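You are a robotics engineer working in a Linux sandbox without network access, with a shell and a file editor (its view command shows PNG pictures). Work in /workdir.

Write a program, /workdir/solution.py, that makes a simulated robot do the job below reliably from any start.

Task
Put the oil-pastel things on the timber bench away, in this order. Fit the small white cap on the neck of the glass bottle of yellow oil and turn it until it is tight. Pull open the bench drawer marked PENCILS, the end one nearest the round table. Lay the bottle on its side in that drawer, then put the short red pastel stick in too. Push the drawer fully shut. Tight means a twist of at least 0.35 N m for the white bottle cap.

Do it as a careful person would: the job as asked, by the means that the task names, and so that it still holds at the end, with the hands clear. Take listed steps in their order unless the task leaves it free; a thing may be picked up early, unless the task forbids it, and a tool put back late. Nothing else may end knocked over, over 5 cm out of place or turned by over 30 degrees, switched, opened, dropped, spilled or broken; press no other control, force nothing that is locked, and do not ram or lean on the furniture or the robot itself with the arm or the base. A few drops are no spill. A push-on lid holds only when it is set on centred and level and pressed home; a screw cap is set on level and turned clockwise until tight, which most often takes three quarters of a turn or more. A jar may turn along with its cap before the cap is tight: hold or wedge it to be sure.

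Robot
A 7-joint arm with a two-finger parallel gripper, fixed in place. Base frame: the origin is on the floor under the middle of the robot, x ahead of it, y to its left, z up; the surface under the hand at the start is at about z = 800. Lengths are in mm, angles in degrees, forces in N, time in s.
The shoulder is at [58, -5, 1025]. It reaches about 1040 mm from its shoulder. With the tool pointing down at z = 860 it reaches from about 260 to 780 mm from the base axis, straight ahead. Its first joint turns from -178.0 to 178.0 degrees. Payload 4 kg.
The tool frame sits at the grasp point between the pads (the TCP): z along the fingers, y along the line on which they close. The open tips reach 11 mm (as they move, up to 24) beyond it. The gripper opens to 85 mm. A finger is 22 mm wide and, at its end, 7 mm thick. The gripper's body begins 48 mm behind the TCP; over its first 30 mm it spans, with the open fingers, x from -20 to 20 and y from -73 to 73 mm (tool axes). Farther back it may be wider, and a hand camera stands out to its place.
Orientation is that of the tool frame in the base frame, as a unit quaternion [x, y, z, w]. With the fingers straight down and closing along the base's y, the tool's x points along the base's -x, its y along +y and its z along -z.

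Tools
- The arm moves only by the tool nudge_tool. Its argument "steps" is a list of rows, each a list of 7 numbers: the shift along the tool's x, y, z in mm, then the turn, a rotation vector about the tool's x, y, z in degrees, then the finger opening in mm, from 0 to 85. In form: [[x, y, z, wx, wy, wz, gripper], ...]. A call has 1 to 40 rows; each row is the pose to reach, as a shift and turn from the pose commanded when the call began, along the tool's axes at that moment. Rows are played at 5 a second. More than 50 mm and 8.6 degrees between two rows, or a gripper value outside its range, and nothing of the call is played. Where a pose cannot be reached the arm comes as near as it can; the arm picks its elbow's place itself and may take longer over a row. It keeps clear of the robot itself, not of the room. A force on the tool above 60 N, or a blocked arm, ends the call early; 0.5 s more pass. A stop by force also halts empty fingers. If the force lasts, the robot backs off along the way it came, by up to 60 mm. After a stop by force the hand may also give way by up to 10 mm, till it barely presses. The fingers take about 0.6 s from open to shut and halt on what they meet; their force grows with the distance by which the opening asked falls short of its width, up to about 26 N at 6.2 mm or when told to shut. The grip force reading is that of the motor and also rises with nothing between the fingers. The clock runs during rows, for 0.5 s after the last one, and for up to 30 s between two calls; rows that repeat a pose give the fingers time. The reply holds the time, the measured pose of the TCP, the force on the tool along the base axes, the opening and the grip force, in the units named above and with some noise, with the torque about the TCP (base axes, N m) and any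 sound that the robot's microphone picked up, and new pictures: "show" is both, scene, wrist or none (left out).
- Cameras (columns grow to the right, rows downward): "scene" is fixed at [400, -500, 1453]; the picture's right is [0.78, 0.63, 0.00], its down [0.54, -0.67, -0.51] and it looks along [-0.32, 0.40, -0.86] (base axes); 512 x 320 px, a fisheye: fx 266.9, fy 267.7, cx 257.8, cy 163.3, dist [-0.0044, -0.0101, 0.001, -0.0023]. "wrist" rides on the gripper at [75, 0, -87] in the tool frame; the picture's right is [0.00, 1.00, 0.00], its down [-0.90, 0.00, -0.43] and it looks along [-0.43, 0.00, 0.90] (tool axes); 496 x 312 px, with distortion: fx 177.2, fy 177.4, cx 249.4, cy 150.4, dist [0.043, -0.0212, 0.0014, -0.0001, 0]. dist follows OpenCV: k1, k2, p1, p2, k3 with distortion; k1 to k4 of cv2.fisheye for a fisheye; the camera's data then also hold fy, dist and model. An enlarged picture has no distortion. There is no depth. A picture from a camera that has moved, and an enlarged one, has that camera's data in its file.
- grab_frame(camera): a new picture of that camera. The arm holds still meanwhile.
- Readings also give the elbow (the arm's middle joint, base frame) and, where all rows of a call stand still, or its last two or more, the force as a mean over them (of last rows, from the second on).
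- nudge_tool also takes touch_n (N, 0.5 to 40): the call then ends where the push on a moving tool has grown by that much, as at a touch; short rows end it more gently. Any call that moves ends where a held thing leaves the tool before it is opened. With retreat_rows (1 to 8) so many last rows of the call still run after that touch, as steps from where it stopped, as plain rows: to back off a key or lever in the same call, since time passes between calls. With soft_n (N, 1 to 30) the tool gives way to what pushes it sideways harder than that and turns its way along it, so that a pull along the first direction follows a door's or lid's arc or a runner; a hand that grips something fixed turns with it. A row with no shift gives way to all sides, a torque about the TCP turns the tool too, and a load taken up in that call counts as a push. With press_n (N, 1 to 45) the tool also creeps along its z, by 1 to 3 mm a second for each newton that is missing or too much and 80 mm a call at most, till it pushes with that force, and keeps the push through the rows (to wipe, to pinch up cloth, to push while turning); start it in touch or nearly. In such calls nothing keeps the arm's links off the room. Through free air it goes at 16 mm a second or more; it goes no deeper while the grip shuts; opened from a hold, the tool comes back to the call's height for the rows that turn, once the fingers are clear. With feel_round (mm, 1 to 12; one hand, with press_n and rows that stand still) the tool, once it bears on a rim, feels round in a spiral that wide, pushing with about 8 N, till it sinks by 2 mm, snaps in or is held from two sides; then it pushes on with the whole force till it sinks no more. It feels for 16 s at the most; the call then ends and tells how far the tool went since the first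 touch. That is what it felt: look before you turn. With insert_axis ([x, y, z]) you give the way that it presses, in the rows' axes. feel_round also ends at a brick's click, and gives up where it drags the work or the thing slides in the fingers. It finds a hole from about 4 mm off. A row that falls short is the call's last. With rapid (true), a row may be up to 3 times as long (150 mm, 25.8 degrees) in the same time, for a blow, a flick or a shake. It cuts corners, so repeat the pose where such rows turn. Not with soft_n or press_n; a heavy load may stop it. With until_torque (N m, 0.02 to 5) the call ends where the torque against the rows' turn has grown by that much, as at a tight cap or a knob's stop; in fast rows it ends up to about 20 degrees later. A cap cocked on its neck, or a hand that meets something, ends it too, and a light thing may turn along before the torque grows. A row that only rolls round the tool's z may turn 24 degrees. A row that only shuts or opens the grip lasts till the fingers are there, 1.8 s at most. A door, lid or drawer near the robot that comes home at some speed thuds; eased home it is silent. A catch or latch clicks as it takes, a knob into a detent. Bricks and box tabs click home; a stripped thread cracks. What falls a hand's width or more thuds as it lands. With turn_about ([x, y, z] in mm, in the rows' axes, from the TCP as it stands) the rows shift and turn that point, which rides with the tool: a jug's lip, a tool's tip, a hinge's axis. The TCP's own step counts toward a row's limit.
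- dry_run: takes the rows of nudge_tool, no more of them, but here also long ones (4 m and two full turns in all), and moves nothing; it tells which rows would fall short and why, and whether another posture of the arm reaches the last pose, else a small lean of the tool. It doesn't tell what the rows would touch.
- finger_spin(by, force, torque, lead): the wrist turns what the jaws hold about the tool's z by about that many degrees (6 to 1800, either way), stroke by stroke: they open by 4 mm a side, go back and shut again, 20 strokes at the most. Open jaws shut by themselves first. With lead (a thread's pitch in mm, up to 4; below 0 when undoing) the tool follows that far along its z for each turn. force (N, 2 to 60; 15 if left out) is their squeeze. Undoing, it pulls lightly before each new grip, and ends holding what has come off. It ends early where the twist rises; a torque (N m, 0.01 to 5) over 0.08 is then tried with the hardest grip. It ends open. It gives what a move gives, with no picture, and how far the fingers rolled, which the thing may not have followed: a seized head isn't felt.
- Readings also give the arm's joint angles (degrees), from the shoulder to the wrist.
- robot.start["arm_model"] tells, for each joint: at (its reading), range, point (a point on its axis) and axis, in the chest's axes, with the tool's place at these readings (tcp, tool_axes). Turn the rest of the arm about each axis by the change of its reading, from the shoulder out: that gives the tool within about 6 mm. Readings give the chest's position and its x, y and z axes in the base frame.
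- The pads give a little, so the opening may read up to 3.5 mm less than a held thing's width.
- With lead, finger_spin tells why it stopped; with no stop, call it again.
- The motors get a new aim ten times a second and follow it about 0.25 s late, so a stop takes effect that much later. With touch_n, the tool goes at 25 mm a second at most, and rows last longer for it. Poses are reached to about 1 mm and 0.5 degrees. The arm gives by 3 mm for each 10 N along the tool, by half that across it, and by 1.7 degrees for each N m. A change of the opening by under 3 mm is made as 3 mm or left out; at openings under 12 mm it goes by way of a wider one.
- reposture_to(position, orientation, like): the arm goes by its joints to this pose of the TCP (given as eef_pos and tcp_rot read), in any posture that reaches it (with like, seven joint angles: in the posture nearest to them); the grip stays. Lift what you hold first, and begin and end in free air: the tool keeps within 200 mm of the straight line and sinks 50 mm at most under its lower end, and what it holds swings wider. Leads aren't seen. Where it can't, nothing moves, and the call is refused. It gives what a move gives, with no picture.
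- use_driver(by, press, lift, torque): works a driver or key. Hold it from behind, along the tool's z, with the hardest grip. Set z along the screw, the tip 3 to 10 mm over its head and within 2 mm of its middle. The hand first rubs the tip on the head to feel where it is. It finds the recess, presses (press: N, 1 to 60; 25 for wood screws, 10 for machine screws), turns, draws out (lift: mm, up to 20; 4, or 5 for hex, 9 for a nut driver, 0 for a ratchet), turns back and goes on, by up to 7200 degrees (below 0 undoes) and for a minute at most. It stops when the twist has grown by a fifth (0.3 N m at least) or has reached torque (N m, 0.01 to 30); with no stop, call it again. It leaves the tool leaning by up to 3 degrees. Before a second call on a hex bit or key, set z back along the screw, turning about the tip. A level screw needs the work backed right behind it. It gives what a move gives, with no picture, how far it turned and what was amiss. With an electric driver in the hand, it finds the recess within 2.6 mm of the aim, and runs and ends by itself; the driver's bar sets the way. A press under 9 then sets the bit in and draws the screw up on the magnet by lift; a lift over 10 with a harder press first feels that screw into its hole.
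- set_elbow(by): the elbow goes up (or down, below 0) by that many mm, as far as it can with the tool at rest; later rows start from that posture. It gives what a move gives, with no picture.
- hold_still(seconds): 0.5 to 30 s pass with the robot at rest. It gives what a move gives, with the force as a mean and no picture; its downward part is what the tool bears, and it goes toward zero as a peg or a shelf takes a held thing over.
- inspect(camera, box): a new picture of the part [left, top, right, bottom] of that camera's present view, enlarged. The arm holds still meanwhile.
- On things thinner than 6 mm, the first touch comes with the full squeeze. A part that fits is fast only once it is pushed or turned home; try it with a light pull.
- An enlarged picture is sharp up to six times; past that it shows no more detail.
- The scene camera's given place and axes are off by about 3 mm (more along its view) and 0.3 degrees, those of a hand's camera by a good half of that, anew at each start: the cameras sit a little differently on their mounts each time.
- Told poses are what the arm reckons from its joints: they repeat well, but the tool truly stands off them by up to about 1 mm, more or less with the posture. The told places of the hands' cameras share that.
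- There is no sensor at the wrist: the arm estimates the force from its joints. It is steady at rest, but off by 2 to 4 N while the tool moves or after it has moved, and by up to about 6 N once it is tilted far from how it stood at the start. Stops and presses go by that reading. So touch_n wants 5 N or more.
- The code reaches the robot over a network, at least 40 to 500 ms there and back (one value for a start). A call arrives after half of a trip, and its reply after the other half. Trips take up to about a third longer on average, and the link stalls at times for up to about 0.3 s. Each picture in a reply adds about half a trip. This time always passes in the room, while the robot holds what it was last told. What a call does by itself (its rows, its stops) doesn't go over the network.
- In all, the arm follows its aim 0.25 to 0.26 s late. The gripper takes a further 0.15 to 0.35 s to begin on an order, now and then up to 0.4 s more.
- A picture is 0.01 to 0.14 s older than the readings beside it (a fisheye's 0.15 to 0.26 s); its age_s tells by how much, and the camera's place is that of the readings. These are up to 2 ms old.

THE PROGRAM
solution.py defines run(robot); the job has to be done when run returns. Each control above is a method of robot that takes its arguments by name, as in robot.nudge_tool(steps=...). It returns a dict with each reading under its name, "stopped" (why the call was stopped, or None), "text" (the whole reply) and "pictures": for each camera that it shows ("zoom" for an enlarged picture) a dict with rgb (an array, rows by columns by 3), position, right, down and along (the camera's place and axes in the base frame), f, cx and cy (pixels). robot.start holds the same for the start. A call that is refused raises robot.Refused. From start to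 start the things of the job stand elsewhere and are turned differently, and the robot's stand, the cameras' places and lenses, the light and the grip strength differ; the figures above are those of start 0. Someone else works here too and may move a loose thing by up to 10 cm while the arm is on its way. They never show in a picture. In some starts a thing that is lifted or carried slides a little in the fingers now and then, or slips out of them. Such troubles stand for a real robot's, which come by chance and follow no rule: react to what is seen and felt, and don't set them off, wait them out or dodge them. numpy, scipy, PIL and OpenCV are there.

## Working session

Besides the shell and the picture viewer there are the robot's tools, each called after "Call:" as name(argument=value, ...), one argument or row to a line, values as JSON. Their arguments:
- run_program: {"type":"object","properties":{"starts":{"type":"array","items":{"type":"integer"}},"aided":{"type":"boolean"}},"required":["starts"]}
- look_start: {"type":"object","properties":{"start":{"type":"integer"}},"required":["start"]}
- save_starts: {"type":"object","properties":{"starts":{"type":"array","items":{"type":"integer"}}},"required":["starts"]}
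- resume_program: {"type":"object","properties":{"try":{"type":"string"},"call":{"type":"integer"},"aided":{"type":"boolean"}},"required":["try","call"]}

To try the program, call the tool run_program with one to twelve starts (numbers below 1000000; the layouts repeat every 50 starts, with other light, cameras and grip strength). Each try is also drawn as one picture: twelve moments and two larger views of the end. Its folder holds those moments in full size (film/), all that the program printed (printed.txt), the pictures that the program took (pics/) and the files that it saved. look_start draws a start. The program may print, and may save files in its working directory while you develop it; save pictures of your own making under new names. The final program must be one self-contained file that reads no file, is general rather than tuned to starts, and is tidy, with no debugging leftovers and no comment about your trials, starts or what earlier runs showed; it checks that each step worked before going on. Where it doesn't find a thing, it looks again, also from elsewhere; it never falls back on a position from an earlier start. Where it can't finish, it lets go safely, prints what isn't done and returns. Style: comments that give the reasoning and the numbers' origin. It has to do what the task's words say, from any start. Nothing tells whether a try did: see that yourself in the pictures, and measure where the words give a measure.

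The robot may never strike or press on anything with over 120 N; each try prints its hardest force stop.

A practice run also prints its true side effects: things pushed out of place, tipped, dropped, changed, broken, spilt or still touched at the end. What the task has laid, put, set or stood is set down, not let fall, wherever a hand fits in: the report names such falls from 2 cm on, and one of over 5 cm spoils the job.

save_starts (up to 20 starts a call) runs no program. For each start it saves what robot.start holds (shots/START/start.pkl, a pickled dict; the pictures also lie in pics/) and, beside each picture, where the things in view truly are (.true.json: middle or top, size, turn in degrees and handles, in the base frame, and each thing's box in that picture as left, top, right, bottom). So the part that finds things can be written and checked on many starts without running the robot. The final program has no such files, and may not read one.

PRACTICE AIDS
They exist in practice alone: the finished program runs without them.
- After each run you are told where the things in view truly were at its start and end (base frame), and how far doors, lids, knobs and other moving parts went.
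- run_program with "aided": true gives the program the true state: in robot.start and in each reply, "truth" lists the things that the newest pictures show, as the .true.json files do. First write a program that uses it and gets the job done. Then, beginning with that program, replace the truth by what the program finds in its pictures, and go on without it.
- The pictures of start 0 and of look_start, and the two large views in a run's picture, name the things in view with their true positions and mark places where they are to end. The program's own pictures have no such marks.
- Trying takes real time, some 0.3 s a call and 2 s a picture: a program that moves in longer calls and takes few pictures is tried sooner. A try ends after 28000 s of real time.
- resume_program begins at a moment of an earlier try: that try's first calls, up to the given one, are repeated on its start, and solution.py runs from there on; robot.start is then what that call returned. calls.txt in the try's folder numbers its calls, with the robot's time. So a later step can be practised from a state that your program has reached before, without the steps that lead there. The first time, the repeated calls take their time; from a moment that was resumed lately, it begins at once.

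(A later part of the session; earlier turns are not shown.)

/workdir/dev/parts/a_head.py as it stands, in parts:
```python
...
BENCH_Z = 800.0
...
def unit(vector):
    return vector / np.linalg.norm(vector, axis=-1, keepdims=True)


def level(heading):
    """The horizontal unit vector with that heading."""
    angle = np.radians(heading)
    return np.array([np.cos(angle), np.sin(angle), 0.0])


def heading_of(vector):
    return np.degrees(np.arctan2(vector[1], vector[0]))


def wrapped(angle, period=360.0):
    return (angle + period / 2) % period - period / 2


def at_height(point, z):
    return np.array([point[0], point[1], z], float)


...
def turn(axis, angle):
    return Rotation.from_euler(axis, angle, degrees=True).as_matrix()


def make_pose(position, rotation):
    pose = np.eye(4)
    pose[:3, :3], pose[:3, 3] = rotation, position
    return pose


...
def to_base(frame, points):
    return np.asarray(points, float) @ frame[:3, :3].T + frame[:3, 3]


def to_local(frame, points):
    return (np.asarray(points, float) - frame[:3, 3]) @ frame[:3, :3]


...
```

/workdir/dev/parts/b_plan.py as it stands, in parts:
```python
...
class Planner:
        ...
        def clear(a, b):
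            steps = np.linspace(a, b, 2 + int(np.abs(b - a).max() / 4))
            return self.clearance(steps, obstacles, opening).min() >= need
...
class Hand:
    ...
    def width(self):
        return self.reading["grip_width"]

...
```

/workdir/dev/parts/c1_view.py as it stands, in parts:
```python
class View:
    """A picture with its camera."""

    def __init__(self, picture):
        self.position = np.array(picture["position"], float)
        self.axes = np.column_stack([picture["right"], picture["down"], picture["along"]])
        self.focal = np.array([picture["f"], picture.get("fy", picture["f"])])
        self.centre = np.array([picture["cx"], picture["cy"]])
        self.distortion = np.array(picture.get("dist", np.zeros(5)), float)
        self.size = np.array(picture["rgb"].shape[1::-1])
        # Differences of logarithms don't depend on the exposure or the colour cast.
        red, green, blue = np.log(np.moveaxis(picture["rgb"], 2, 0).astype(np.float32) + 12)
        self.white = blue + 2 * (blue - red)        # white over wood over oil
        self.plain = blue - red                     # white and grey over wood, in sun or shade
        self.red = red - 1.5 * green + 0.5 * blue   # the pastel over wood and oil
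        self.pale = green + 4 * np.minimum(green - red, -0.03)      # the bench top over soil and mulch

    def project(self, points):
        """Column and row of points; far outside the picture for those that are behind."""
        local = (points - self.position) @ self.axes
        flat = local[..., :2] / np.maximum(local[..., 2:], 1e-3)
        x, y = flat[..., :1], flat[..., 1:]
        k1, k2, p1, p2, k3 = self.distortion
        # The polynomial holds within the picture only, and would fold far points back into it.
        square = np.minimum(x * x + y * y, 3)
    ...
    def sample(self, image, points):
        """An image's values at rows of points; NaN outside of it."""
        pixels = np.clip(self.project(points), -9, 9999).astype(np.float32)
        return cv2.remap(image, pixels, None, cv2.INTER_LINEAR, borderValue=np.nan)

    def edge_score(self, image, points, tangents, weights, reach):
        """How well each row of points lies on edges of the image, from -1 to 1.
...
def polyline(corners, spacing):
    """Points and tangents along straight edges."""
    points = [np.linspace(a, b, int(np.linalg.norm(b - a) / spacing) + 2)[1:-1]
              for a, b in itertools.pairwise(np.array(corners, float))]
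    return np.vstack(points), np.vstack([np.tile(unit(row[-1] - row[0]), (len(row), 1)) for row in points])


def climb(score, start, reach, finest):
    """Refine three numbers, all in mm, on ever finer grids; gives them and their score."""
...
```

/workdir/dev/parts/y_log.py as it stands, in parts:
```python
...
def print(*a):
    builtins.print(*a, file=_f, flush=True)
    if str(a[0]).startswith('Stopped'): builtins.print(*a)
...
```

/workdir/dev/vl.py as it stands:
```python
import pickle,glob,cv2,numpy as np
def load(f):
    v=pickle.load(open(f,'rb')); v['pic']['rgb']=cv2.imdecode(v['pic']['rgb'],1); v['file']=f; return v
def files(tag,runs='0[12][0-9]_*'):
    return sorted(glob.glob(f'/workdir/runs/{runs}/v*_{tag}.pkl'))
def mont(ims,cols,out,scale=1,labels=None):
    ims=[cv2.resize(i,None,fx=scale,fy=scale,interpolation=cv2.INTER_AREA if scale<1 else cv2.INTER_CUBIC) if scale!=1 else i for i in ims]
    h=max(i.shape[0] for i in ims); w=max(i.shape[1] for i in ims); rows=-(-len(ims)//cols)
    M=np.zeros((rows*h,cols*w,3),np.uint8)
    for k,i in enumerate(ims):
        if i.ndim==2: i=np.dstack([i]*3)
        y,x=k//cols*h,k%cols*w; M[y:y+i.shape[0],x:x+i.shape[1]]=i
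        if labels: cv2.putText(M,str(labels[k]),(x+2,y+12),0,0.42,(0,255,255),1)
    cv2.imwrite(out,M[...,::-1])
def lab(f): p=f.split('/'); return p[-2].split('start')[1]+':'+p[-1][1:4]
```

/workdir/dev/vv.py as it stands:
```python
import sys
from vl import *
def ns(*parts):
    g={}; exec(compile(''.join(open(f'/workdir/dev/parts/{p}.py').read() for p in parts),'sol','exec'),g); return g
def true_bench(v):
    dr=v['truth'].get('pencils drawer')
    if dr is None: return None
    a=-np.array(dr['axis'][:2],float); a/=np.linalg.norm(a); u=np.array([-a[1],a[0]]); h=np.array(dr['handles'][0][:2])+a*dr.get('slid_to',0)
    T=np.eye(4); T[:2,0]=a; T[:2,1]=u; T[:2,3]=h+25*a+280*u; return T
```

```bash
cd /workdir/dev; cat > t9.py <<'E'
from t6 import *
import time
def plane_slopes(views,cell,half):
    offsets = cell * np.arange(-half, half + 1)
    plane = np.dstack([*np.meshgrid(offsets, offsets), np.full((len(offsets),) * 2, BENCH_Z)])
    slopes, seen = np.zeros(plane.shape[:2] + (2,), np.float32), np.zeros(plane.shape[:2], np.float32)
    for view in views:
        image = cv2.GaussianBlur(view.pale, (0, 0), 2.5)
        image[int(0.55 * len(image)):] = np.nan          # the fingers
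        top = view.sample(image, plane)
        slope = np.dstack([cv2.Sobel(top, -1, 1, 0, ksize=5), cv2.Sobel(top, -1, 0, 1, ksize=5)]) / 32
        seen += np.isfinite(slope).all(axis=2)
        slopes += np.nan_to_num(slope / (np.linalg.norm(slope, axis=2, keepdims=True) + 0.4))
    return cv2.GaussianBlur(slopes / np.maximum(seen, 1)[..., None], (0, 0), 1), plane
def bench_corner(views):
    cell, half, arm = 8.0, 240, 110
    slopes, plane = plane_slopes(views,cell,half)
    corners = plane[arm:-arm, arm:-arm, :2]
    res=[]
    for heading in range(0, 360, 2):
        inward, left = level(heading)[:2], level(heading + 90)[:2]
        template = np.zeros((2 * arm + 1, 2 * arm + 1, 2), np.float32)
        for way, rising in ((inward, -left), (-left, inward)):
            for step in range(-40, arm):
                column, row = np.round(arm + step * way).astype(int)
                template[row, column] += np.sign(step) * rising
        outside = np.maximum(corners @ inward, -corners @ left) > 150
        _, score, _, (c,r) = cv2.minMaxLoc(cv2.matchTemplate(slopes, template, cv2.TM_CCORR), outside.astype(np.uint8))
        res.append((score, make_pose([*corners[r,c], 0], turn("z", heading))))
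    return sorted(res,key=lambda x:-x[0])
for d in sorted(glob.glob('/workdir/runs/015_*')+glob.glob('/workdir/runs/02[45]_*')):
    r=d.split('/')[-1]; vs=[View(load(f)['pic']) for f in files('survey',r)]; v=load(files('search',r)[0]); B=true_bench(v)
    t0=time.time(); res=bench_corner(vs); t1=time.time()-t0
    e=lambda b: np.r_[to_local(B,b[:3,3])[:2],wrapped(heading_of(b[:3,0])-heading_of(B[:3,0]))].round(0)
    ok=lambda b: abs(e(b)[:2]).max()<110 and abs(e(b)[2])<20
    good=[x for x in res if ok(x[1])][:1]; bad=[x for x in res if not ok(x[1])][:1]
    print(r,[(round(s),e(b).tolist()) for s,b in good],[(round(s),e(b).tolist()) for s,b in bad],round(t1,1))
E
python t9.py
```

```text
015_start0 [(71, [-10.0, 1.0, 0.0])] [(69, [-442.0, -1111.0, -2.0])] 2.0
015_start101 [(69, [-14.0, -4.0, 1.0])] [(66, [9.0, -762.0, -1.0])] 2.0
015_start102 [(62, [-10.0, -5.0, 4.0])] [(53, [-10.0, -5.0, -176.0])] 2.0
015_start103 [(87, [-6.0, 2.0, 1.0])] [(59, [-113.0, -49.0, 9.0])] 2.0
015_start104 [(57, [-2.0, 6.0, 0.0])] [(57, [-10.0, 6.0, -178.0])] 2.1
015_start105 [(34, [-94.0, -69.0, 18.0])] [(82, [-14.0, -557.0, -4.0])] 2.1
015_start106 [(67, [-7.0, 1.0, 1.0])] [(60, [435.0, -1368.0, 81.0])] 2.1
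015_start107 [(63, [2.0, 3.0, 0.0])] [(61, [-574.0, -1253.0, 2.0])] 2.2
015_start108 [(84, [-4.0, 1.0, 0.0])] [(84, [-1340.0, -695.0, -180.0])] 2.2
015_start109 [(84, [-13.0, -4.0, 1.0])] [(76, [-2.0, -1452.0, 89.0])] 2.1
015_start110 [(87, [10.0, 20.0, -1.0])] [(57, [-125.0, -37.0, 11.0])] 2.1
015_start15 [(86, [-60.0, 1.0, 0.0])] [(66, [-116.0, -47.0, 6.0])] 2.1
024_start108 [(83, [-4.0, 1.0, 0.0])] [(84, [-1340.0, -703.0, -180.0])] 2.0
024_start111 [(64, [-26.0, 3.0, 0.0])] [(59, [-34.0, -773.0, 2.0])] 2.1
024_start112 [(82, [4.0, 13.0, -1.0])] [(57, [-126.0, -37.0, 11.0])] 2.1
024_start113 [(69, [-82.0, -18.0, 7.0])] [(70, [353.0, 599.0, 63.0])] 2.0
025_start114 [(77, [42.0, 62.0, -3.0])] [(67, [348.0, 593.0, 63.0])] 2.1
025_start115 [(87, [-60.0, 1.0, 0.0])] [(67, [-124.0, -47.0, 6.0])] 2.1
025_start116 [(83, [4.0, 1.0, 0.0])] [(57, [-1228.0, 145.0, -90.0])] 2.1
025_start117 [(53, [-6.0, 7.0, 0.0])] [(58, [2.0, 7.0, 178.0])] 2.0
025_start118 [(99, [-6.0, 4.0, 1.0])] [(56, [-136.0, -36.0, 7.0])] 2.0
025_start119 [(84, [34.0, 15.0, -2.0])] [(75, [-126.0, -25.0, 4.0])] 2.1
025_start120 [(69, [-2.0, 9.0, 0.0])] [(61, [-10.0, 1.0, -178.0])] 2.1
025_start121 [] [(51, [278.0, -1007.0, 84.0])] 2.2
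025_start122 [(116, [9.0, 17.0, -1.0])] [(66, [326.0, 571.0, 63.0])] 2.2
025_start123 [(72, [-8.0, 9.0, -2.0])] [(57, [-8.0, -1599.0, 90.0])] 2.1
025_start124 [(69, [-10.0, 3.0, 0.0])] [(60, [-34.0, -773.0, 2.0])] 2.1
025_start125 [(86, [-12.0, 9.0, -1.0])] [(75, [-6.0, -675.0, 91.0])] 2.3
```

```bash
cd /workdir/dev; cat > t9.py <<'E'
from t6 import *
ims=[];L=[]
for r in ['015_start0','015_start105','024_start108','024_start113','025_start114','025_start117','025_start121','025_start123','015_start104','025_start125','025_start122','025_start119']:
    pics=[load(f)['pic'] for f in files('survey',r)]; B=true_bench(load(files('search',r)[0]))
    X,Y=np.meshgrid(np.arange(1100,-800,-6.),np.arange(900,-2100,-6.),indexing='ij')
    P=to_base(B,np.dstack([X,Y,X*0+800]))
    acc=np.zeros(X.shape+(3,)); n=np.zeros(X.shape+(1,))
    for p in pics:
        v=View(p); im=p['rgb'].astype(np.float32); im[172:]=np.nan
        s=np.dstack([v.sample(im[...,k].copy(),P) for k in range(3)]); ok=np.isfinite(s).all(2)[...,None]
        acc+=np.where(ok,s,0); n+=ok
    ims.append((acc/np.maximum(n,1)).astype(np.uint8)); L.append(r)
mont(ims,3,'../view/a.png',labels=L)
E
python t9.py
```

```text
(no output)
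```

View /workdir/view/a.png

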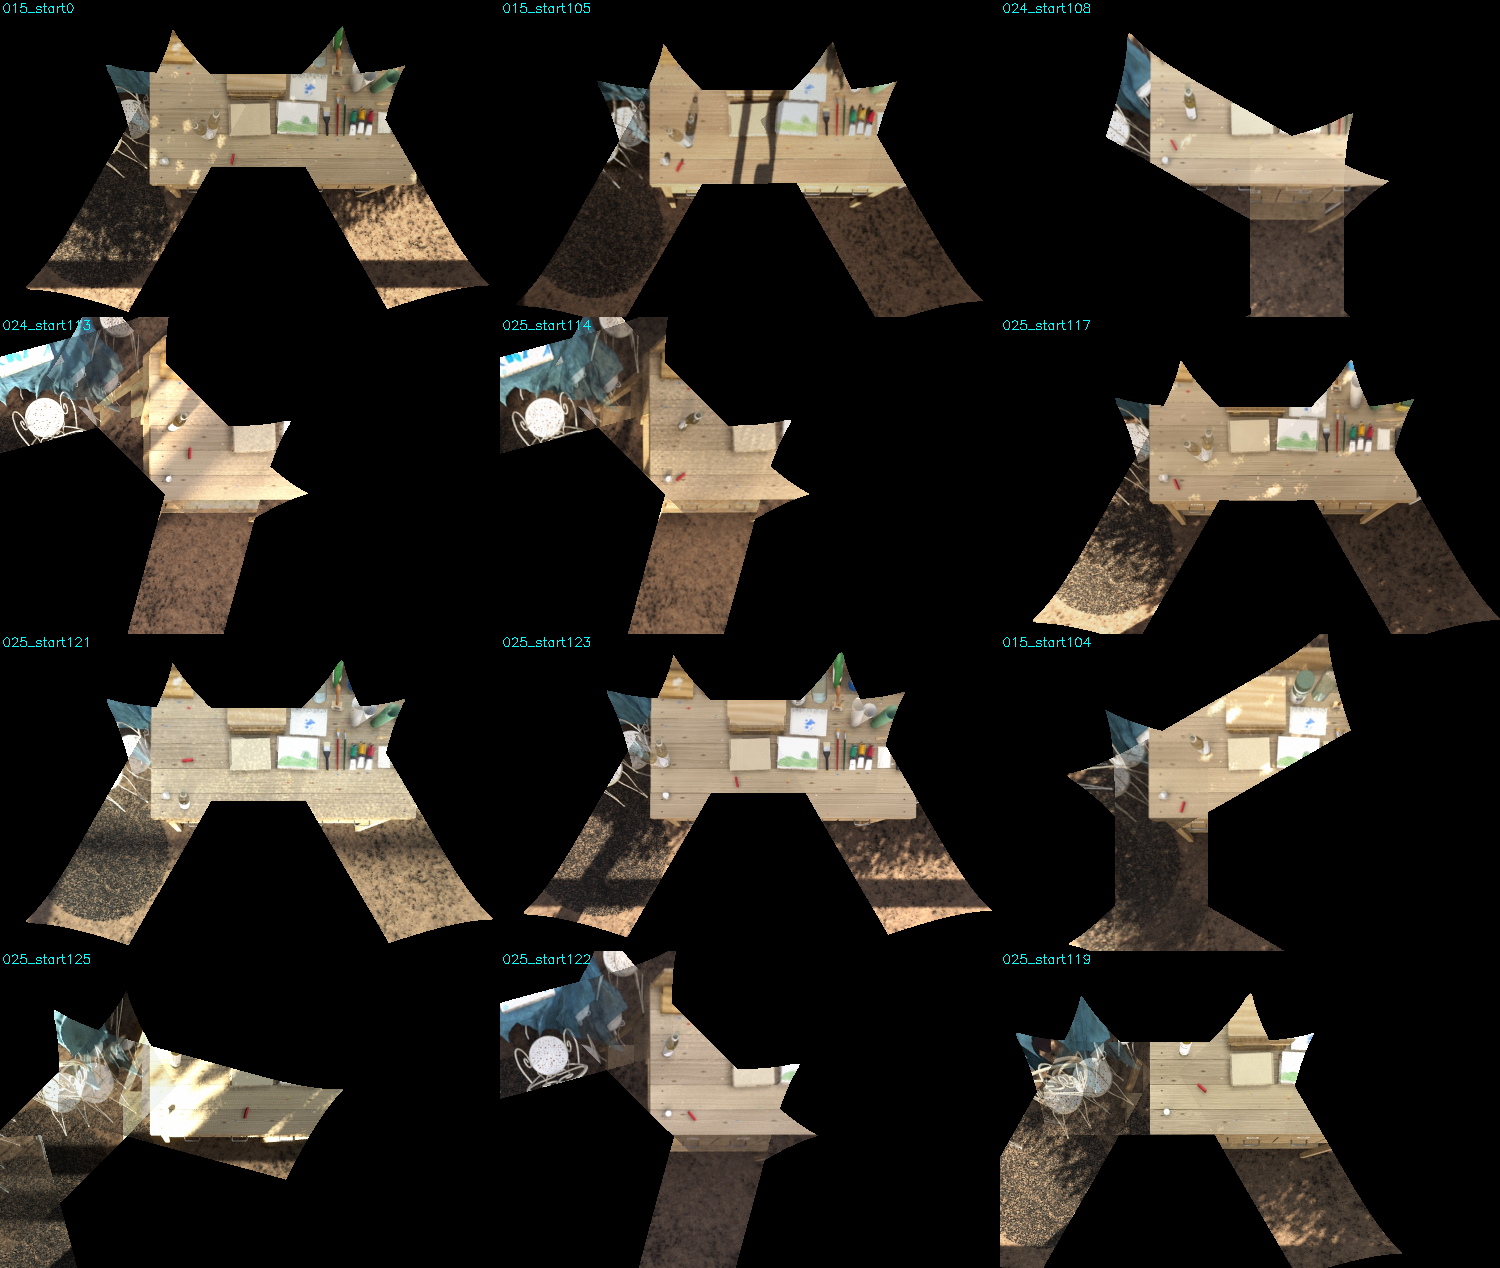

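```bash
cd /workdir/dev; cat > t9.py <<'E'
from t6 import *
rows=[]
for d in sorted(glob.glob('/workdir/runs/015_*')+glob.glob('/workdir/runs/02[45]_*')):
    r=d.split('/')[-1]
    pics=[load(f)['pic'] for f in files('survey',r)]; B=true_bench(load(files('search',r)[0]))
    X,Y=np.meshgrid(np.arange(1100,-800,-10.),np.arange(900,-2100,-10.),indexing='ij')
    P=to_base(B,np.dstack([X,Y,X*0+800]))
    ins=(X>20)&(X<300)&(Y<-20)&(Y>-1550)|(X>20)&(X<600)&(Y<-20)&(Y>-440); out=(X<-130)|(Y>60)&(X<200)
    I=[];O=[]
    for p in pics:
        v=View(p); im=p['rgb'].astype(np.float32)
        l=np.log(im+12); b=cv2.GaussianBlur(l,(0,0),4)
        hp=cv2.GaussianBlur(l[...,1],(0,0),1.2)-cv2.GaussianBlur(l[...,1],(0,0),3)
        F=[b[...,1],b[...,1]-b[...,0],b[...,2]-b[...,1],np.log(cv2.GaussianBlur(abs(hp),(0,0),4))]
        for f in F: f[172:]=np.nan
        s=np.dstack([v.sample(f.copy(),P) for f in F]); ok=np.isfinite(s).all(2)
        I.append(s[ok&ins]); O.append(s[ok&out])
    I=np.vstack(I);O=np.vstack(O)
    q=lambda A:' '.join('%5.2f/%5.2f/%5.2f'%tuple(np.percentile(A[:,k],[10,50,90])) for k in range(4))
    print(r[4:].ljust(9),'in ',q(I)); print(' '*9,'out',q(O))
E
python t9.py
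```

```text
start0    in   4.96/ 5.05/ 5.15 -0.12/-0.11/-0.10 -0.23/-0.22/-0.20 -4.83/-4.18/-3.17
          out  3.74/ 4.19/ 5.25 -0.20/-0.17/-0.10 -0.28/-0.17/-0.08 -3.45/-2.78/-2.27
start101  in   5.06/ 5.23/ 5.31 -0.13/-0.12/-0.11 -0.14/-0.13/-0.11 -5.03/-4.40/-3.42
          out  3.77/ 4.19/ 4.89 -0.19/-0.15/-0.09 -0.16/-0.08/ 0.01 -3.11/-2.72/-2.26
start102  in   5.18/ 5.26/ 5.32 -0.11/-0.10/-0.09 -0.19/-0.17/-0.16 -5.08/-4.41/-3.49
          out  3.84/ 4.03/ 4.53 -0.16/-0.09/-0.06 -0.14/-0.06/-0.04 -3.24/-2.97/-2.45
start103  in   5.10/ 5.18/ 5.26 -0.11/-0.10/-0.09 -0.19/-0.18/-0.17 -5.23/-4.56/-3.60
          out  4.03/ 4.37/ 4.98 -0.21/-0.18/-0.15 -0.24/-0.17/-0.13 -3.81/-3.01/-2.41
start104  in   5.15/ 5.24/ 5.31 -0.13/-0.12/-0.10 -0.21/-0.20/-0.18 -4.99/-4.34/-3.32
          out  3.79/ 4.04/ 4.41 -0.19/-0.13/-0.09 -0.17/-0.11/-0.06 -3.62/-2.99/-2.46
start105  in   4.96/ 5.16/ 5.23 -0.17/-0.15/-0.12 -0.26/-0.24/-0.21 -5.02/-4.44/-2.78
          out  3.67/ 4.06/ 4.25 -0.24/-0.22/-0.15 -0.22/-0.19/-0.12 -3.63/-3.02/-2.67
start106  in   4.97/ 5.06/ 5.13 -0.14/-0.14/-0.12 -0.21/-0.20/-0.19 -5.12/-4.35/-3.13
          out  3.69/ 4.16/ 4.87 -0.23/-0.17/-0.11 -0.24/-0.15/-0.07 -3.33/-2.81/-2.30
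start107  in   5.25/ 5.32/ 5.39 -0.11/-0.11/-0.09 -0.22/-0.21/-0.19 -5.10/-4.47/-3.62
          out  3.97/ 4.39/ 5.41 -0.20/-0.14/-0.09 -0.27/-0.17/-0.09 -3.72/-2.99/-2.37
start108  in   5.21/ 5.29/ 5.39 -0.11/-0.10/-0.08 -0.17/-0.16/-0.15 -5.32/-4.68/-3.79
          out  4.17/ 4.34/ 4.64 -0.18/-0.17/-0.16 -0.18/-0.12/-0.11 -4.05/-3.55/-2.83
start109  in   5.05/ 5.11/ 5.18 -0.15/-0.15/-0.14 -0.21/-0.20/-0.19 -4.97/-4.34/-3.29
          out  4.34/ 4.88/ 5.02 -0.23/-0.19/-0.17 -0.25/-0.22/-0.19 -2.85/-2.56/-2.17
start110  in   5.08/ 5.15/ 5.22 -0.15/-0.14/-0.13 -0.25/-0.24/-0.22 -4.96/-4.37/-3.54
          out  3.80/ 4.11/ 4.53 -0.25/-0.22/-0.13 -0.28/-0.20/-0.12 -3.68/-2.95/-2.20
start15   in   5.13/ 5.19/ 5.26 -0.08/-0.07/-0.06 -0.15/-0.14/-0.13 -5.00/-4.36/-3.46
          out  3.80/ 4.27/ 5.12 -0.17/-0.13/-0.05 -0.22/-0.11/-0.02 -3.47/-2.77/-2.35
start108  in   5.21/ 5.29/ 5.39 -0.11/-0.10/-0.08 -0.17/-0.16/-0.15 -5.32/-4.68/-3.79
          out  4.17/ 4.35/ 4.64 -0.18/-0.17/-0.16 -0.19/-0.12/-0.11 -4.05/-3.57/-2.86
start111  in   4.98/ 5.06/ 5.15 -0.13/-0.12/-0.11 -0.19/-0.18/-0.16 -5.20/-4.57/-3.51
          out  3.70/ 4.23/ 4.95 -0.22/-0.18/-0.12 -0.24/-0.15/-0.05 -3.57/-2.91/-2.43
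start112  in   5.22/ 5.33/ 5.49 -0.12/-0.12/-0.08 -0.14/-0.13/-0.12 -4.96/-4.40/-3.63
          out  4.01/ 4.23/ 4.44 -0.20/-0.18/-0.10 -0.13/-0.08/-0.01 -3.79/-3.21/-2.47
start113  in   5.10/ 5.30/ 5.48 -0.14/-0.12/-0.09 -0.20/-0.18/-0.13 -4.78/-4.19/-3.44
          out  4.54/ 4.67/ 4.74 -0.25/-0.24/-0.22 -0.21/-0.19/-0.17 -3.75/-3.42/-2.87
start114  in   5.04/ 5.19/ 5.28 -0.15/-0.14/-0.13 -0.22/-0.21/-0.19 -4.36/-4.04/-3.50
          out  4.50/ 4.65/ 4.73 -0.26/-0.25/-0.24 -0.25/-0.24/-0.22 -3.91/-3.58/-3.00
start115  in   5.18/ 5.25/ 5.31 -0.13/-0.12/-0.10 -0.24/-0.23/-0.21 -5.14/-4.49/-3.69
          out  3.91/ 4.31/ 5.22 -0.22/-0.17/-0.12 -0.28/-0.20/-0.12 -3.68/-2.95/-2.42
start116  in   5.14/ 5.21/ 5.28 -0.11/-0.10/-0.09 -0.16/-0.14/-0.13 -5.02/-4.46/-3.71
          out  4.06/ 4.23/ 4.51 -0.19/-0.17/-0.16 -0.18/-0.11/-0.09 -3.84/-3.36/-2.82
start117  in   5.04/ 5.12/ 5.18 -0.14/-0.14/-0.13 -0.22/-0.21/-0.20 -5.01/-4.36/-3.37
          out  3.90/ 4.12/ 5.02 -0.21/-0.19/-0.13 -0.23/-0.17/-0.14 -3.82/-3.06/-2.35
start118  in   5.02/ 5.10/ 5.19 -0.16/-0.15/-0.14 -0.25/-0.23/-0.22 -5.00/-4.19/-3.26
          out  3.67/ 4.11/ 4.43 -0.23/-0.22/-0.14 -0.24/-0.19/-0.12 -3.82/-3.20/-2.38
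start119  in   5.15/ 5.24/ 5.31 -0.09/-0.08/-0.08 -0.20/-0.19/-0.18 -4.88/-4.36/-3.46
          out  3.99/ 4.33/ 4.81 -0.17/-0.15/-0.11 -0.21/-0.16/-0.12 -3.52/-2.74/-2.31
start120  in   5.07/ 5.14/ 5.22 -0.08/-0.07/-0.06 -0.15/-0.14/-0.12 -4.86/-4.13/-3.11
          out  3.78/ 4.59/ 4.83 -0.13/-0.11/-0.04 -0.17/-0.13/-0.01 -2.99/-2.57/-2.21
start121  in   5.23/ 5.33/ 5.39 -0.08/-0.07/-0.06 -0.17/-0.15/-0.13 -4.33/-3.94/-3.34
          out  4.35/ 4.76/ 5.14 -0.16/-0.14/-0.07 -0.24/-0.20/-0.11 -3.61/-2.94/-2.58
start122  in   5.16/ 5.22/ 5.29 -0.11/-0.10/-0.09 -0.14/-0.13/-0.11 -5.03/-4.47/-3.58
          out  4.10/ 4.23/ 4.29 -0.18/-0.16/-0.15 -0.09/-0.08/-0.06 -3.95/-3.66/-3.19
start123  in   5.10/ 5.18/ 5.26 -0.12/-0.11/-0.10 -0.17/-0.16/-0.14 -5.06/-4.37/-3.33
          out  3.79/ 4.35/ 5.17 -0.21/-0.17/-0.08 -0.24/-0.14/-0.03 -3.43/-2.79/-2.40
start124  in   5.09/ 5.19/ 5.27 -0.13/-0.12/-0.11 -0.16/-0.15/-0.13 -5.08/-4.48/-3.46
          out  4.20/ 4.38/ 4.61 -0.22/-0.18/-0.15 -0.18/-0.14/-0.09 -3.70/-3.01/-2.65
start125  in   4.84/ 5.06/ 5.58 -0.09/-0.06/-0.00 -0.23/-0.17/-0.01 -6.24/-4.24/-3.24
          out  3.46/ 4.36/ 4.83 -0.18/-0.11/-0.05 -0.25/-0.18/-0.08 -3.06/-2.66/-2.33
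```

```bash
cd /workdir/dev; cat > t9.py <<'E'
from vv import *
g=ns('a_head','b_plan','c0_thing','c1_view'); globals().update({k:v for k,v in g.items() if not k.startswith('__')})
def cover(view,pose,opening):
    mask=np.zeros(view.size[::-1],np.uint8)
    for side in (-1,1):
        # x half-thickness, y, z
        for chain in ([(0,0,-112,40),(0,0,-76,30)],[(0,side*(41+opening/8),-72,20),(0,side*(18+0.425*opening),-40,17),(0,side*(6+opening/2),-10,13),(0,side*(4+opening/2),16-opening/7,12)]):
            balls=np.vstack([np.linspace(a,b,8) for a,b in itertools.pairwise(chain)])
            c=to_base(pose,balls[:,:3]); px=view.project(c); depth=(c-view.position)@view.axes[:,2]
            for p,r in zip(px,balls[:,3]*view.focal[0]/depth): cv2.circle(mask,tuple(np.round(p).astype(int)),int(r),1,-1)
    return mask
ims=[];L=[]
for tag,r,k in [('survey','025_start117',0),('survey','025_start121',1),('near_cap','025_start121',2),('held','025_start119',0),('handle','025_start120',0),('near_pastel','025_start123',2),('near_bottle','025_start122',-1),('near_bottle','025_start122',-2),('zoom_pastel','025_start123',-1)]:
    v=load(files(tag,r)[k]); w=View(v['pic']); m=cover(w,v['pose'],v['width']); im=v['pic']['rgb'].copy()
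    cs,_=cv2.findContours(m,cv2.RETR_LIST,cv2.CHAIN_APPROX_NONE); cv2.drawContours(im,cs,-1,(0,255,0),1); ims.append(im); L.append(f"{tag} {v['width']}")
mont(ims,3,'../view/a.png',labels=L)
E
python t9.py
```

```text
(no output)
```

View /workdir/view/a.png

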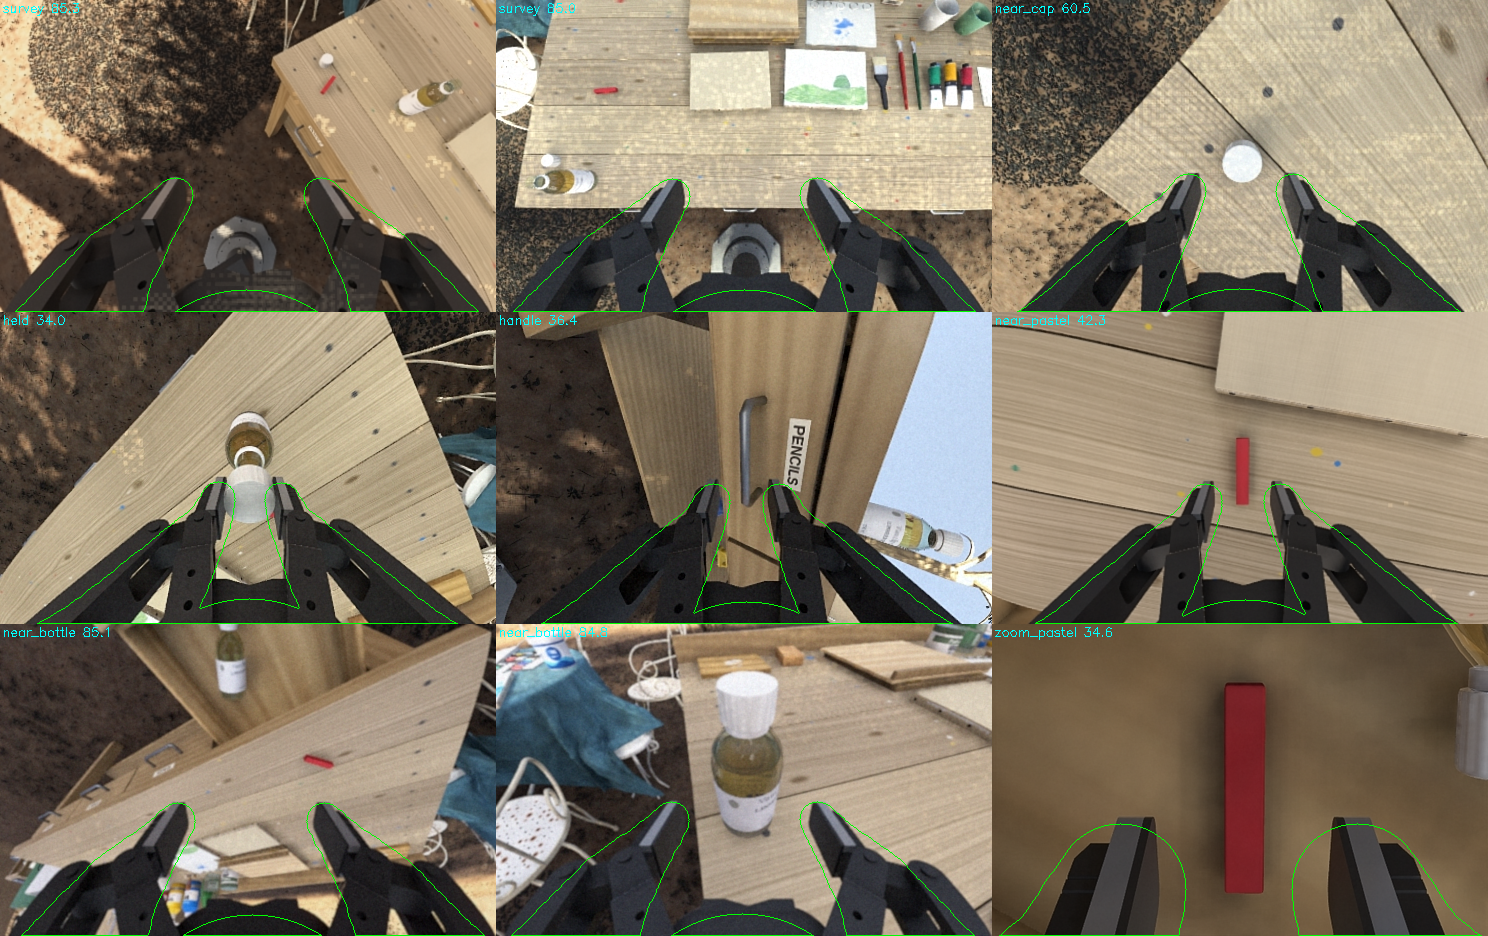

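```bash
cd /workdir/dev; python - <<'E'
s=open('t9.py').read()
a=s.index('def cover'); b=s.index('ims=[]')
s=s[:a]+'''def cover(view,pose,opening):
    mask=np.zeros(view.size[::-1],np.uint8)
    half=opening/2; tip=26-opening/7
    finger=np.array([(12,half-1,tip),(12,half+10,tip),(-12,half-1,tip-20),(20,0.7*half-2,-60),(14,42+0.7*half,-27),(14,75,-55),(20,75,-80),(20,0.7*half,-80)])
    body=np.array([(20,y,z) for y in (-45,45) for z in (-52,-80)])
    for part in (finger,finger*(1,-1,1),body):
        cv2.fillConvexPoly(mask,cv2.convexHull(view.project(to_base(pose,part)).astype(np.int32)),1)
    return mask
'''+s[b:]
open('t9.py','w').write(s)
E
python t9.py
```

```text
(no output)
```

View /workdir/view/a.png

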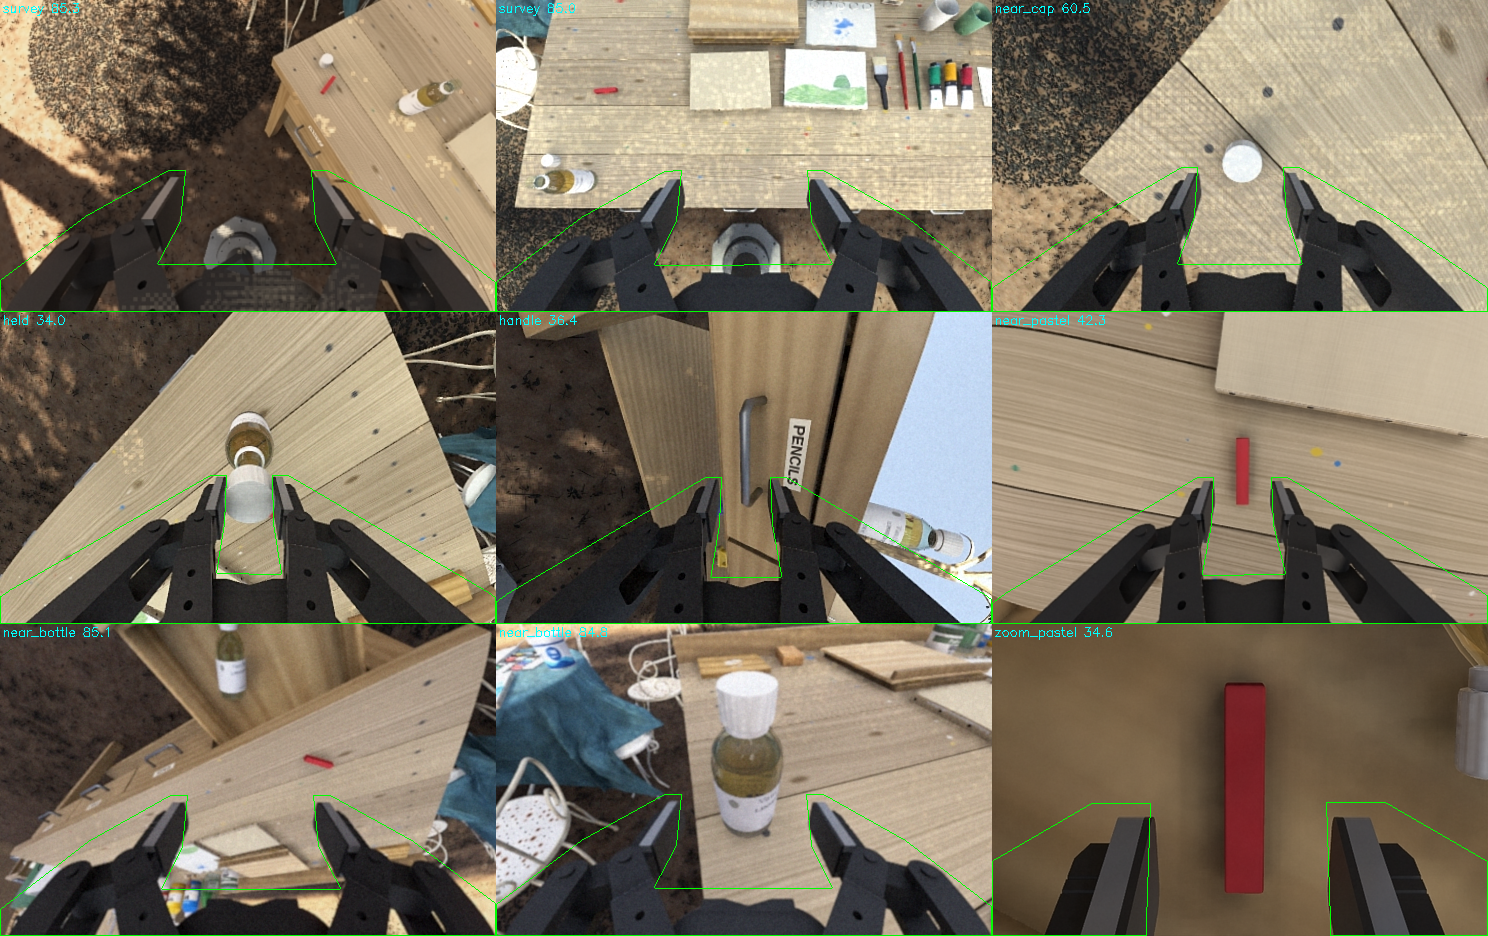

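```bash
cd /workdir/dev/parts; python - <<'E'
s=open('c1_view.py').read()
s=s.replace('''    """A picture with its camera."""

    def __init__(self, picture):
''','''    """A picture with its camera, taken with the hand at a pose and the fingers at a width."""

    def __init__(self, picture, pose, width):
''')
s=s.replace('''        self.pale = green + 4 * np.minimum(green - red, -0.03)      # the bench top over soil and mulch
''','''        self.pale = green + 4 * np.minimum(green - red, -0.03)      # the bench top over soil and mulch
        self.green = green
        self.hidden = np.zeros(green.shape, np.uint8)
        half, tip = width / 2, 26 - width / 7
        finger = np.array([(12, half - 2, tip), (12, half + 10, tip), (-12, half - 2, tip - 20), (14, 75, -55),
                           (14, 42 + 0.7 * half, -27), (20, 0.7 * half - 4, -60), (20, 0.7 * half, -80), (20, 75, -80)])
        for part in (finger, finger * (1, -1, 1), [(20, y, z) for y in (-45, 45) for z in (-52, -80)]):
            cv2.fillConvexPoly(self.hidden, cv2.convexHull(self.project(to_base(pose, part)).astype(np.int32)), 1)
''')
s=s.replace('''        """An image's values at rows of points; NaN outside of it."""
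        pixels = np.clip(self.project(points), -9, 9999).astype(np.float32)
        return cv2.remap(image, pixels, None, cv2.INTER_LINEAR, borderValue=np.nan)
''','''        """An image's values at rows of points; NaN outside of it and behind the fingers."""
        pixels = np.clip(self.project(points), -9, 9999).astype(np.float32)
        return cv2.remap(np.where(self.hidden, np.float32("nan"), image), pixels, None, cv2.INTER_LINEAR, borderValue=np.nan)
''')
s=s[:s.index('def bench_corner')]
s+='''def bench_corner(views):
    """A rough bench frame: the top is pale and smooth, the ground round it darker or speckled."""
    cell, half, arm = 16.0, 150, 75
    plane = np.dstack([*np.meshgrid(*[cell * np.arange(-half, half + 1)] * 2), np.full((2 * half + 1,) * 2, BENCH_Z)])
    votes = []
    for view in views:
        grain = np.abs(cv2.GaussianBlur(view.green, (0, 0), 1.2) - cv2.GaussianBlur(view.green, (0, 0), 3))
        # In all kinds of light this is about 9.5 for the top and 7 to 8 for the ground.
        smooth = cv2.GaussianBlur(view.green, (0, 0), 3) - np.log(cv2.GaussianBlur(grain, (0, 0), 3) + 0.003)
        votes.append(view.sample(np.tanh(smooth - 8.4), plane))
    votes = (np.nansum(votes, axis=0) / np.maximum(np.isfinite(votes).sum(axis=0), 1)).astype(np.float32)
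    corners, around = plane[arm:-arm, arm:-arm], plane[half - arm:half + arm + 1, half - arm:half + arm + 1]
    best = (0, None)
    for heading in range(0, 360, 3):
        inward, left = level(heading), level(heading + 90)
        x, y = around @ inward, around @ left
        # The drawer fronts may show under the edge, and the chairs and canvases look like either.
        bare = (x > 0) & (y < 0) & (x < np.where(y > -460, 650, 320))
        ground = (x < -40) | (y > 20) & (x < 300)
        template = (1.0 * bare - ground * np.exp(-np.maximum(-x, y).clip(0) / 300) - 0.5 * ((y > 0) & (y < 100) & (x > 300)))
        off_bench = np.maximum(corners @ inward, -corners @ left) > 150            # where the robot stands
        scores = cv2.matchTemplate(votes, template.astype(np.float32), cv2.TM_CCORR)
        _, score, _, (column, row) = cv2.minMaxLoc(scores, off_bench.astype(np.uint8))
        if score > best[0]:
            best = score, make_pose(at_height(corners[row, column], 0), turn("z", heading))
        if DEBUG is not None: DEBUG.append((score, make_pose(at_height(corners[row, column], 0), turn("z", heading))))
    return best


def fit_bench(views, bench):
    """Refine a bench frame on the top's two edges; gives it, and a score for the worse of them."""
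    edges = [polyline([(700, 0, BENCH_Z), (0, 0, BENCH_Z)], 10), polyline([(0, 0, BENCH_Z), (0, -900, BENCH_Z)], 10)]

    def frames(tries):
        return np.array([bench @ make_pose((x, y, 0), turn("z", np.degrees(swing / 400))) for x, y, swing in tries])

    def scores(tries, reach):
        moved = frames(tries).transpose(0, 2, 1)
        for points, tangents in edges:
            shown = [np.isfinite(view.sample(view.pale, to_base(bench, [points]))[0]) + 1e-6 for view in views]
            yield sum(weights.sum() * view.edge_score(view.pale, points @ moved[:, :3, :3] + moved[:, 3:, :3],
                                                      tangents @ moved[:, :3, :3], weights, reach)
                      for view, weights in zip(views, shown)) / max(np.sum(shown), 20)
    best, _ = climb(lambda tries, reach: sum(scores(tries, reach)), np.zeros(3), 24, 3)
    return frames([best])[0], min(scores([best], 6))[0]
DEBUG=[]
'''
open('c1_view.py','w').write(s)
E
cd ..; cat > t6.py <<'E'
from vv import *
g=ns('a_head','b_plan','c0_thing','c1_view'); globals().update({k:v for k,v in g.items() if not k.startswith('__')})
def V(v): return View(v['pic'],v['pose'],v['width'])
def draw(w,rgb,pts,tan):
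    im=cv2.resize(rgb,None,fx=2,fy=2,interpolation=cv2.INTER_CUBIC)
    a=w.project(pts)*2+0.5; b=w.project(pts+1.0*unit(np.cross(tan,pts-w.position)))*2+0.5
    for p,q in zip(a,b):
        cv2.circle(im,tuple(np.round(p).astype(int)),1,(255,0,0),-1); cv2.circle(im,tuple(np.round(q).astype(int)),0,(0,0,255),-1)
    return im
RUNS=[d.split('/')[-1] for d in sorted(glob.glob('/workdir/runs/015_*')+glob.glob('/workdir/runs/02[45]_*'))]
E
cat > t8.py <<'E'
from t6 import *
import time
for r in RUNS:
    vs=[V(load(f)) for f in files('survey',r)]; v=load(files('search',r)[0]); B=true_bench(v)
    DEBUG.clear(); t0=time.time(); s,b=bench_corner(vs); t1=time.time()-t0
    e=lambda b: np.r_[to_local(B,b[:3,3])[:2],wrapped(heading_of(b[:3,0])-heading_of(B[:3,0]))].round(1)
    bad=max((x for x in DEBUG if abs(e(x[1])[:2]).max()>200 or abs(e(x[1])[2])>30),key=lambda x:x[0])
    b1,q1=fit_bench(vs,b)
    b2,q=fit_bench([V(v)],b1)
    print(r,round(s),e(b),'| bad',round(bad[0]),e(bad[1]).round(),'|',round(q1,2),e(b1),round(q,2),e(b2),round(t1,1))
E
python t8.py
```

```text
015_start0 1945 [ 14. -23.   0.] | bad 1553 [222.  -7. -15.] | 0.63 [0.5 4.  0.2] 0.8 [-1.   4.   0.2] 0.3
015_start101 2551 [ 31.6 -15.5   0. ] | bad 2006 [224.  18. -12.] | 0.66 [0.1 2.5 0. ] 0.72 [0.1 2.5 0. ] 0.3
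015_start102 1852 [ 14. -21.   3.] | bad 1414 [206.  11. -27.] | 0.71 [-2.4  5.2 -0. ] 0.58 [-0.9  9.7 -0.4] 0.3
015_start103 2068 [33.7 30.4 -6. ] | bad 1612 [203.  87. -24.] | 0.52 [-0.8  3.9  0.2] 0.71 [-2.3  3.9  0. ] 0.3
015_start104 1791 [  6. -18.   3.] | bad 1716 [-122. -258.   33.] | 0.64 [-4.5 10.   0.6] 0.77 [-1.5 11.5 -0. ] 0.3
015_start105 1997 [ 10. -21.   0.] | bad 1547 [-214. -149.   15.] | 0.3 [-6.5  6.   0.2] 0.82 [-5.   6.   0.2] 0.3
015_start106 1925 [ 21.7 -15.5   0. ] | bad 1547 [214.  -4. -18.] | 0.67 [-3.8  5.5  0. ] 0.76 [-6.8  1.   0.6] 0.3
015_start107 2333 [ 10. -21.   0.] | bad 1756 [218.  27. -18.] | 0.66 [-2.   3.   0.2] 0.68 [1. 3. 0.] 0.3
015_start108 1991 [ 12. -15.   0.] | bad 1610 [220.  49. -18.] | 0.59 [ 4.5  3.  -0.2] 0.77 [ 1.5  4.5 -0.4] 0.3
015_start109 2519 [26.6  2.1  0. ] | bad 1809 [219.  36. -12.] | 0.39 [1.1 3.6 0. ] 0.71 [1.1 3.6 0. ] 0.3
015_start110 2205 [50.  14.2 -3. ] | bad 1901 [208.  37. -18.] | 0.57 [-1.7  3.3  0.4] 0.74 [-0.2  6.4  0. ] 0.3
015_start15 2108 [44.  1. -3.] | bad 2039 [204.  49. -15.] | 0.66 [-1.   1.9  0. ] 0.77 [-1.  -1.1  0. ] 0.3
024_start108 1996 [ 12. -15.   0.] | bad 1612 [220.  49. -18.] | 0.59 [1.5 3.  0. ] 0.77 [ 0.   3.  -0.2] 0.3
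024_start111 2236 [ 14. -21.   0.] | bad 1780 [222.  -5. -15.] | 0.66 [-2.5  3.   0.4] 0.76 [-4.   1.5  0.6] 0.3
024_start112 2239 [26.6 -9.2  0. ] | bad 1769 [230.  36. -21.] | 0.59 [-1.9  2.8  0. ] 0.68 [-1.9  1.3  0. ] 0.3
024_start113 1507 [30.9  5.   0. ] | bad 1386 [393. 254. -30.] | 0.32 [2.4 0.5 0.2] 0.81 [ 2.4 -2.5  0.2] 0.3
025_start114 1302 [19.5 -6.3  0. ] | bad 1183 [676.  39. -78.] | 0.36 [ 0.  43.2  0.4] 0.7 [3.4 1.2 0.2] 0.3
025_start115 2159 [44.  1. -3.] | bad 2053 [204.  65. -15.] | 0.67 [-0.9  4.9  0. ] 0.75 [-2.4  3.4  0. ] 0.3
025_start116 1951 [ 28. -15.   0.] | bad 1664 [204.  33. -15.] | 0.49 [-8.   4.5  0. ] 0.75 [1.  3.  0.2] 0.3
025_start117 2032 [ -6. -41.   3.] | bad 1575 [202.   7. -15.] | 0.49 [-0.9  5.8  0.2] 0.78 [-0.9  4.3 -0. ] 0.3
025_start118 1954 [45.   9.2 -6. ] | bad 1534 [203. -36. -21.] | 0.57 [0.6 3.3 0. ] 0.63 [-0.9  3.3  0. ] 0.3
025_start119 2170 [42. -1. -3.] | bad 2001 [218.  31. -18.] | 0.71 [3.2 4.  0. ] 0.79 [0.2 1.  0.2] 0.3
025_start120 1668 [ -2. -39.   6.] | bad 1304 [206.   9. -24.] | 0.65 [-2.1  4.7 -0. ] 0.82 [ 0.9  4.7 -0. ] 0.3
025_start121 1812 [ 30. -23.   0.] | bad 1507 [222.   9. -15.] | 0.56 [-1.5 -3.5  0.2] 0.74 [-3.  -3.5  0.4] 0.3
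025_start122 1759 [ 37.2 -11.3   0. ] | bad 1525 [320. 136. -24.] | 0.68 [-0.3  2.2  0. ] 0.79 [-0.3  2.2  0. ] 0.3
025_start123 2039 [ 32. -23.   0.] | bad 1638 [224. -39. -15.] | 0.61 [ 0.5 -0.5  0. ] 0.61 [ 0.5 -2.   0.2] 0.3
025_start124 2182 [ 14. -21.   0.] | bad 1683 [222.  11. -15.] | 0.68 [-2.5  6.   0. ] 0.75 [-5.5  6.   0. ] 0.3
025_start125 1717 [22.4 99.7  0. ] | bad 1296 [203. 145. -18.] | 0.33 [-10.6   6.7  -0.6] 0.8 [1.3 3.6 0. ] 0.3
```

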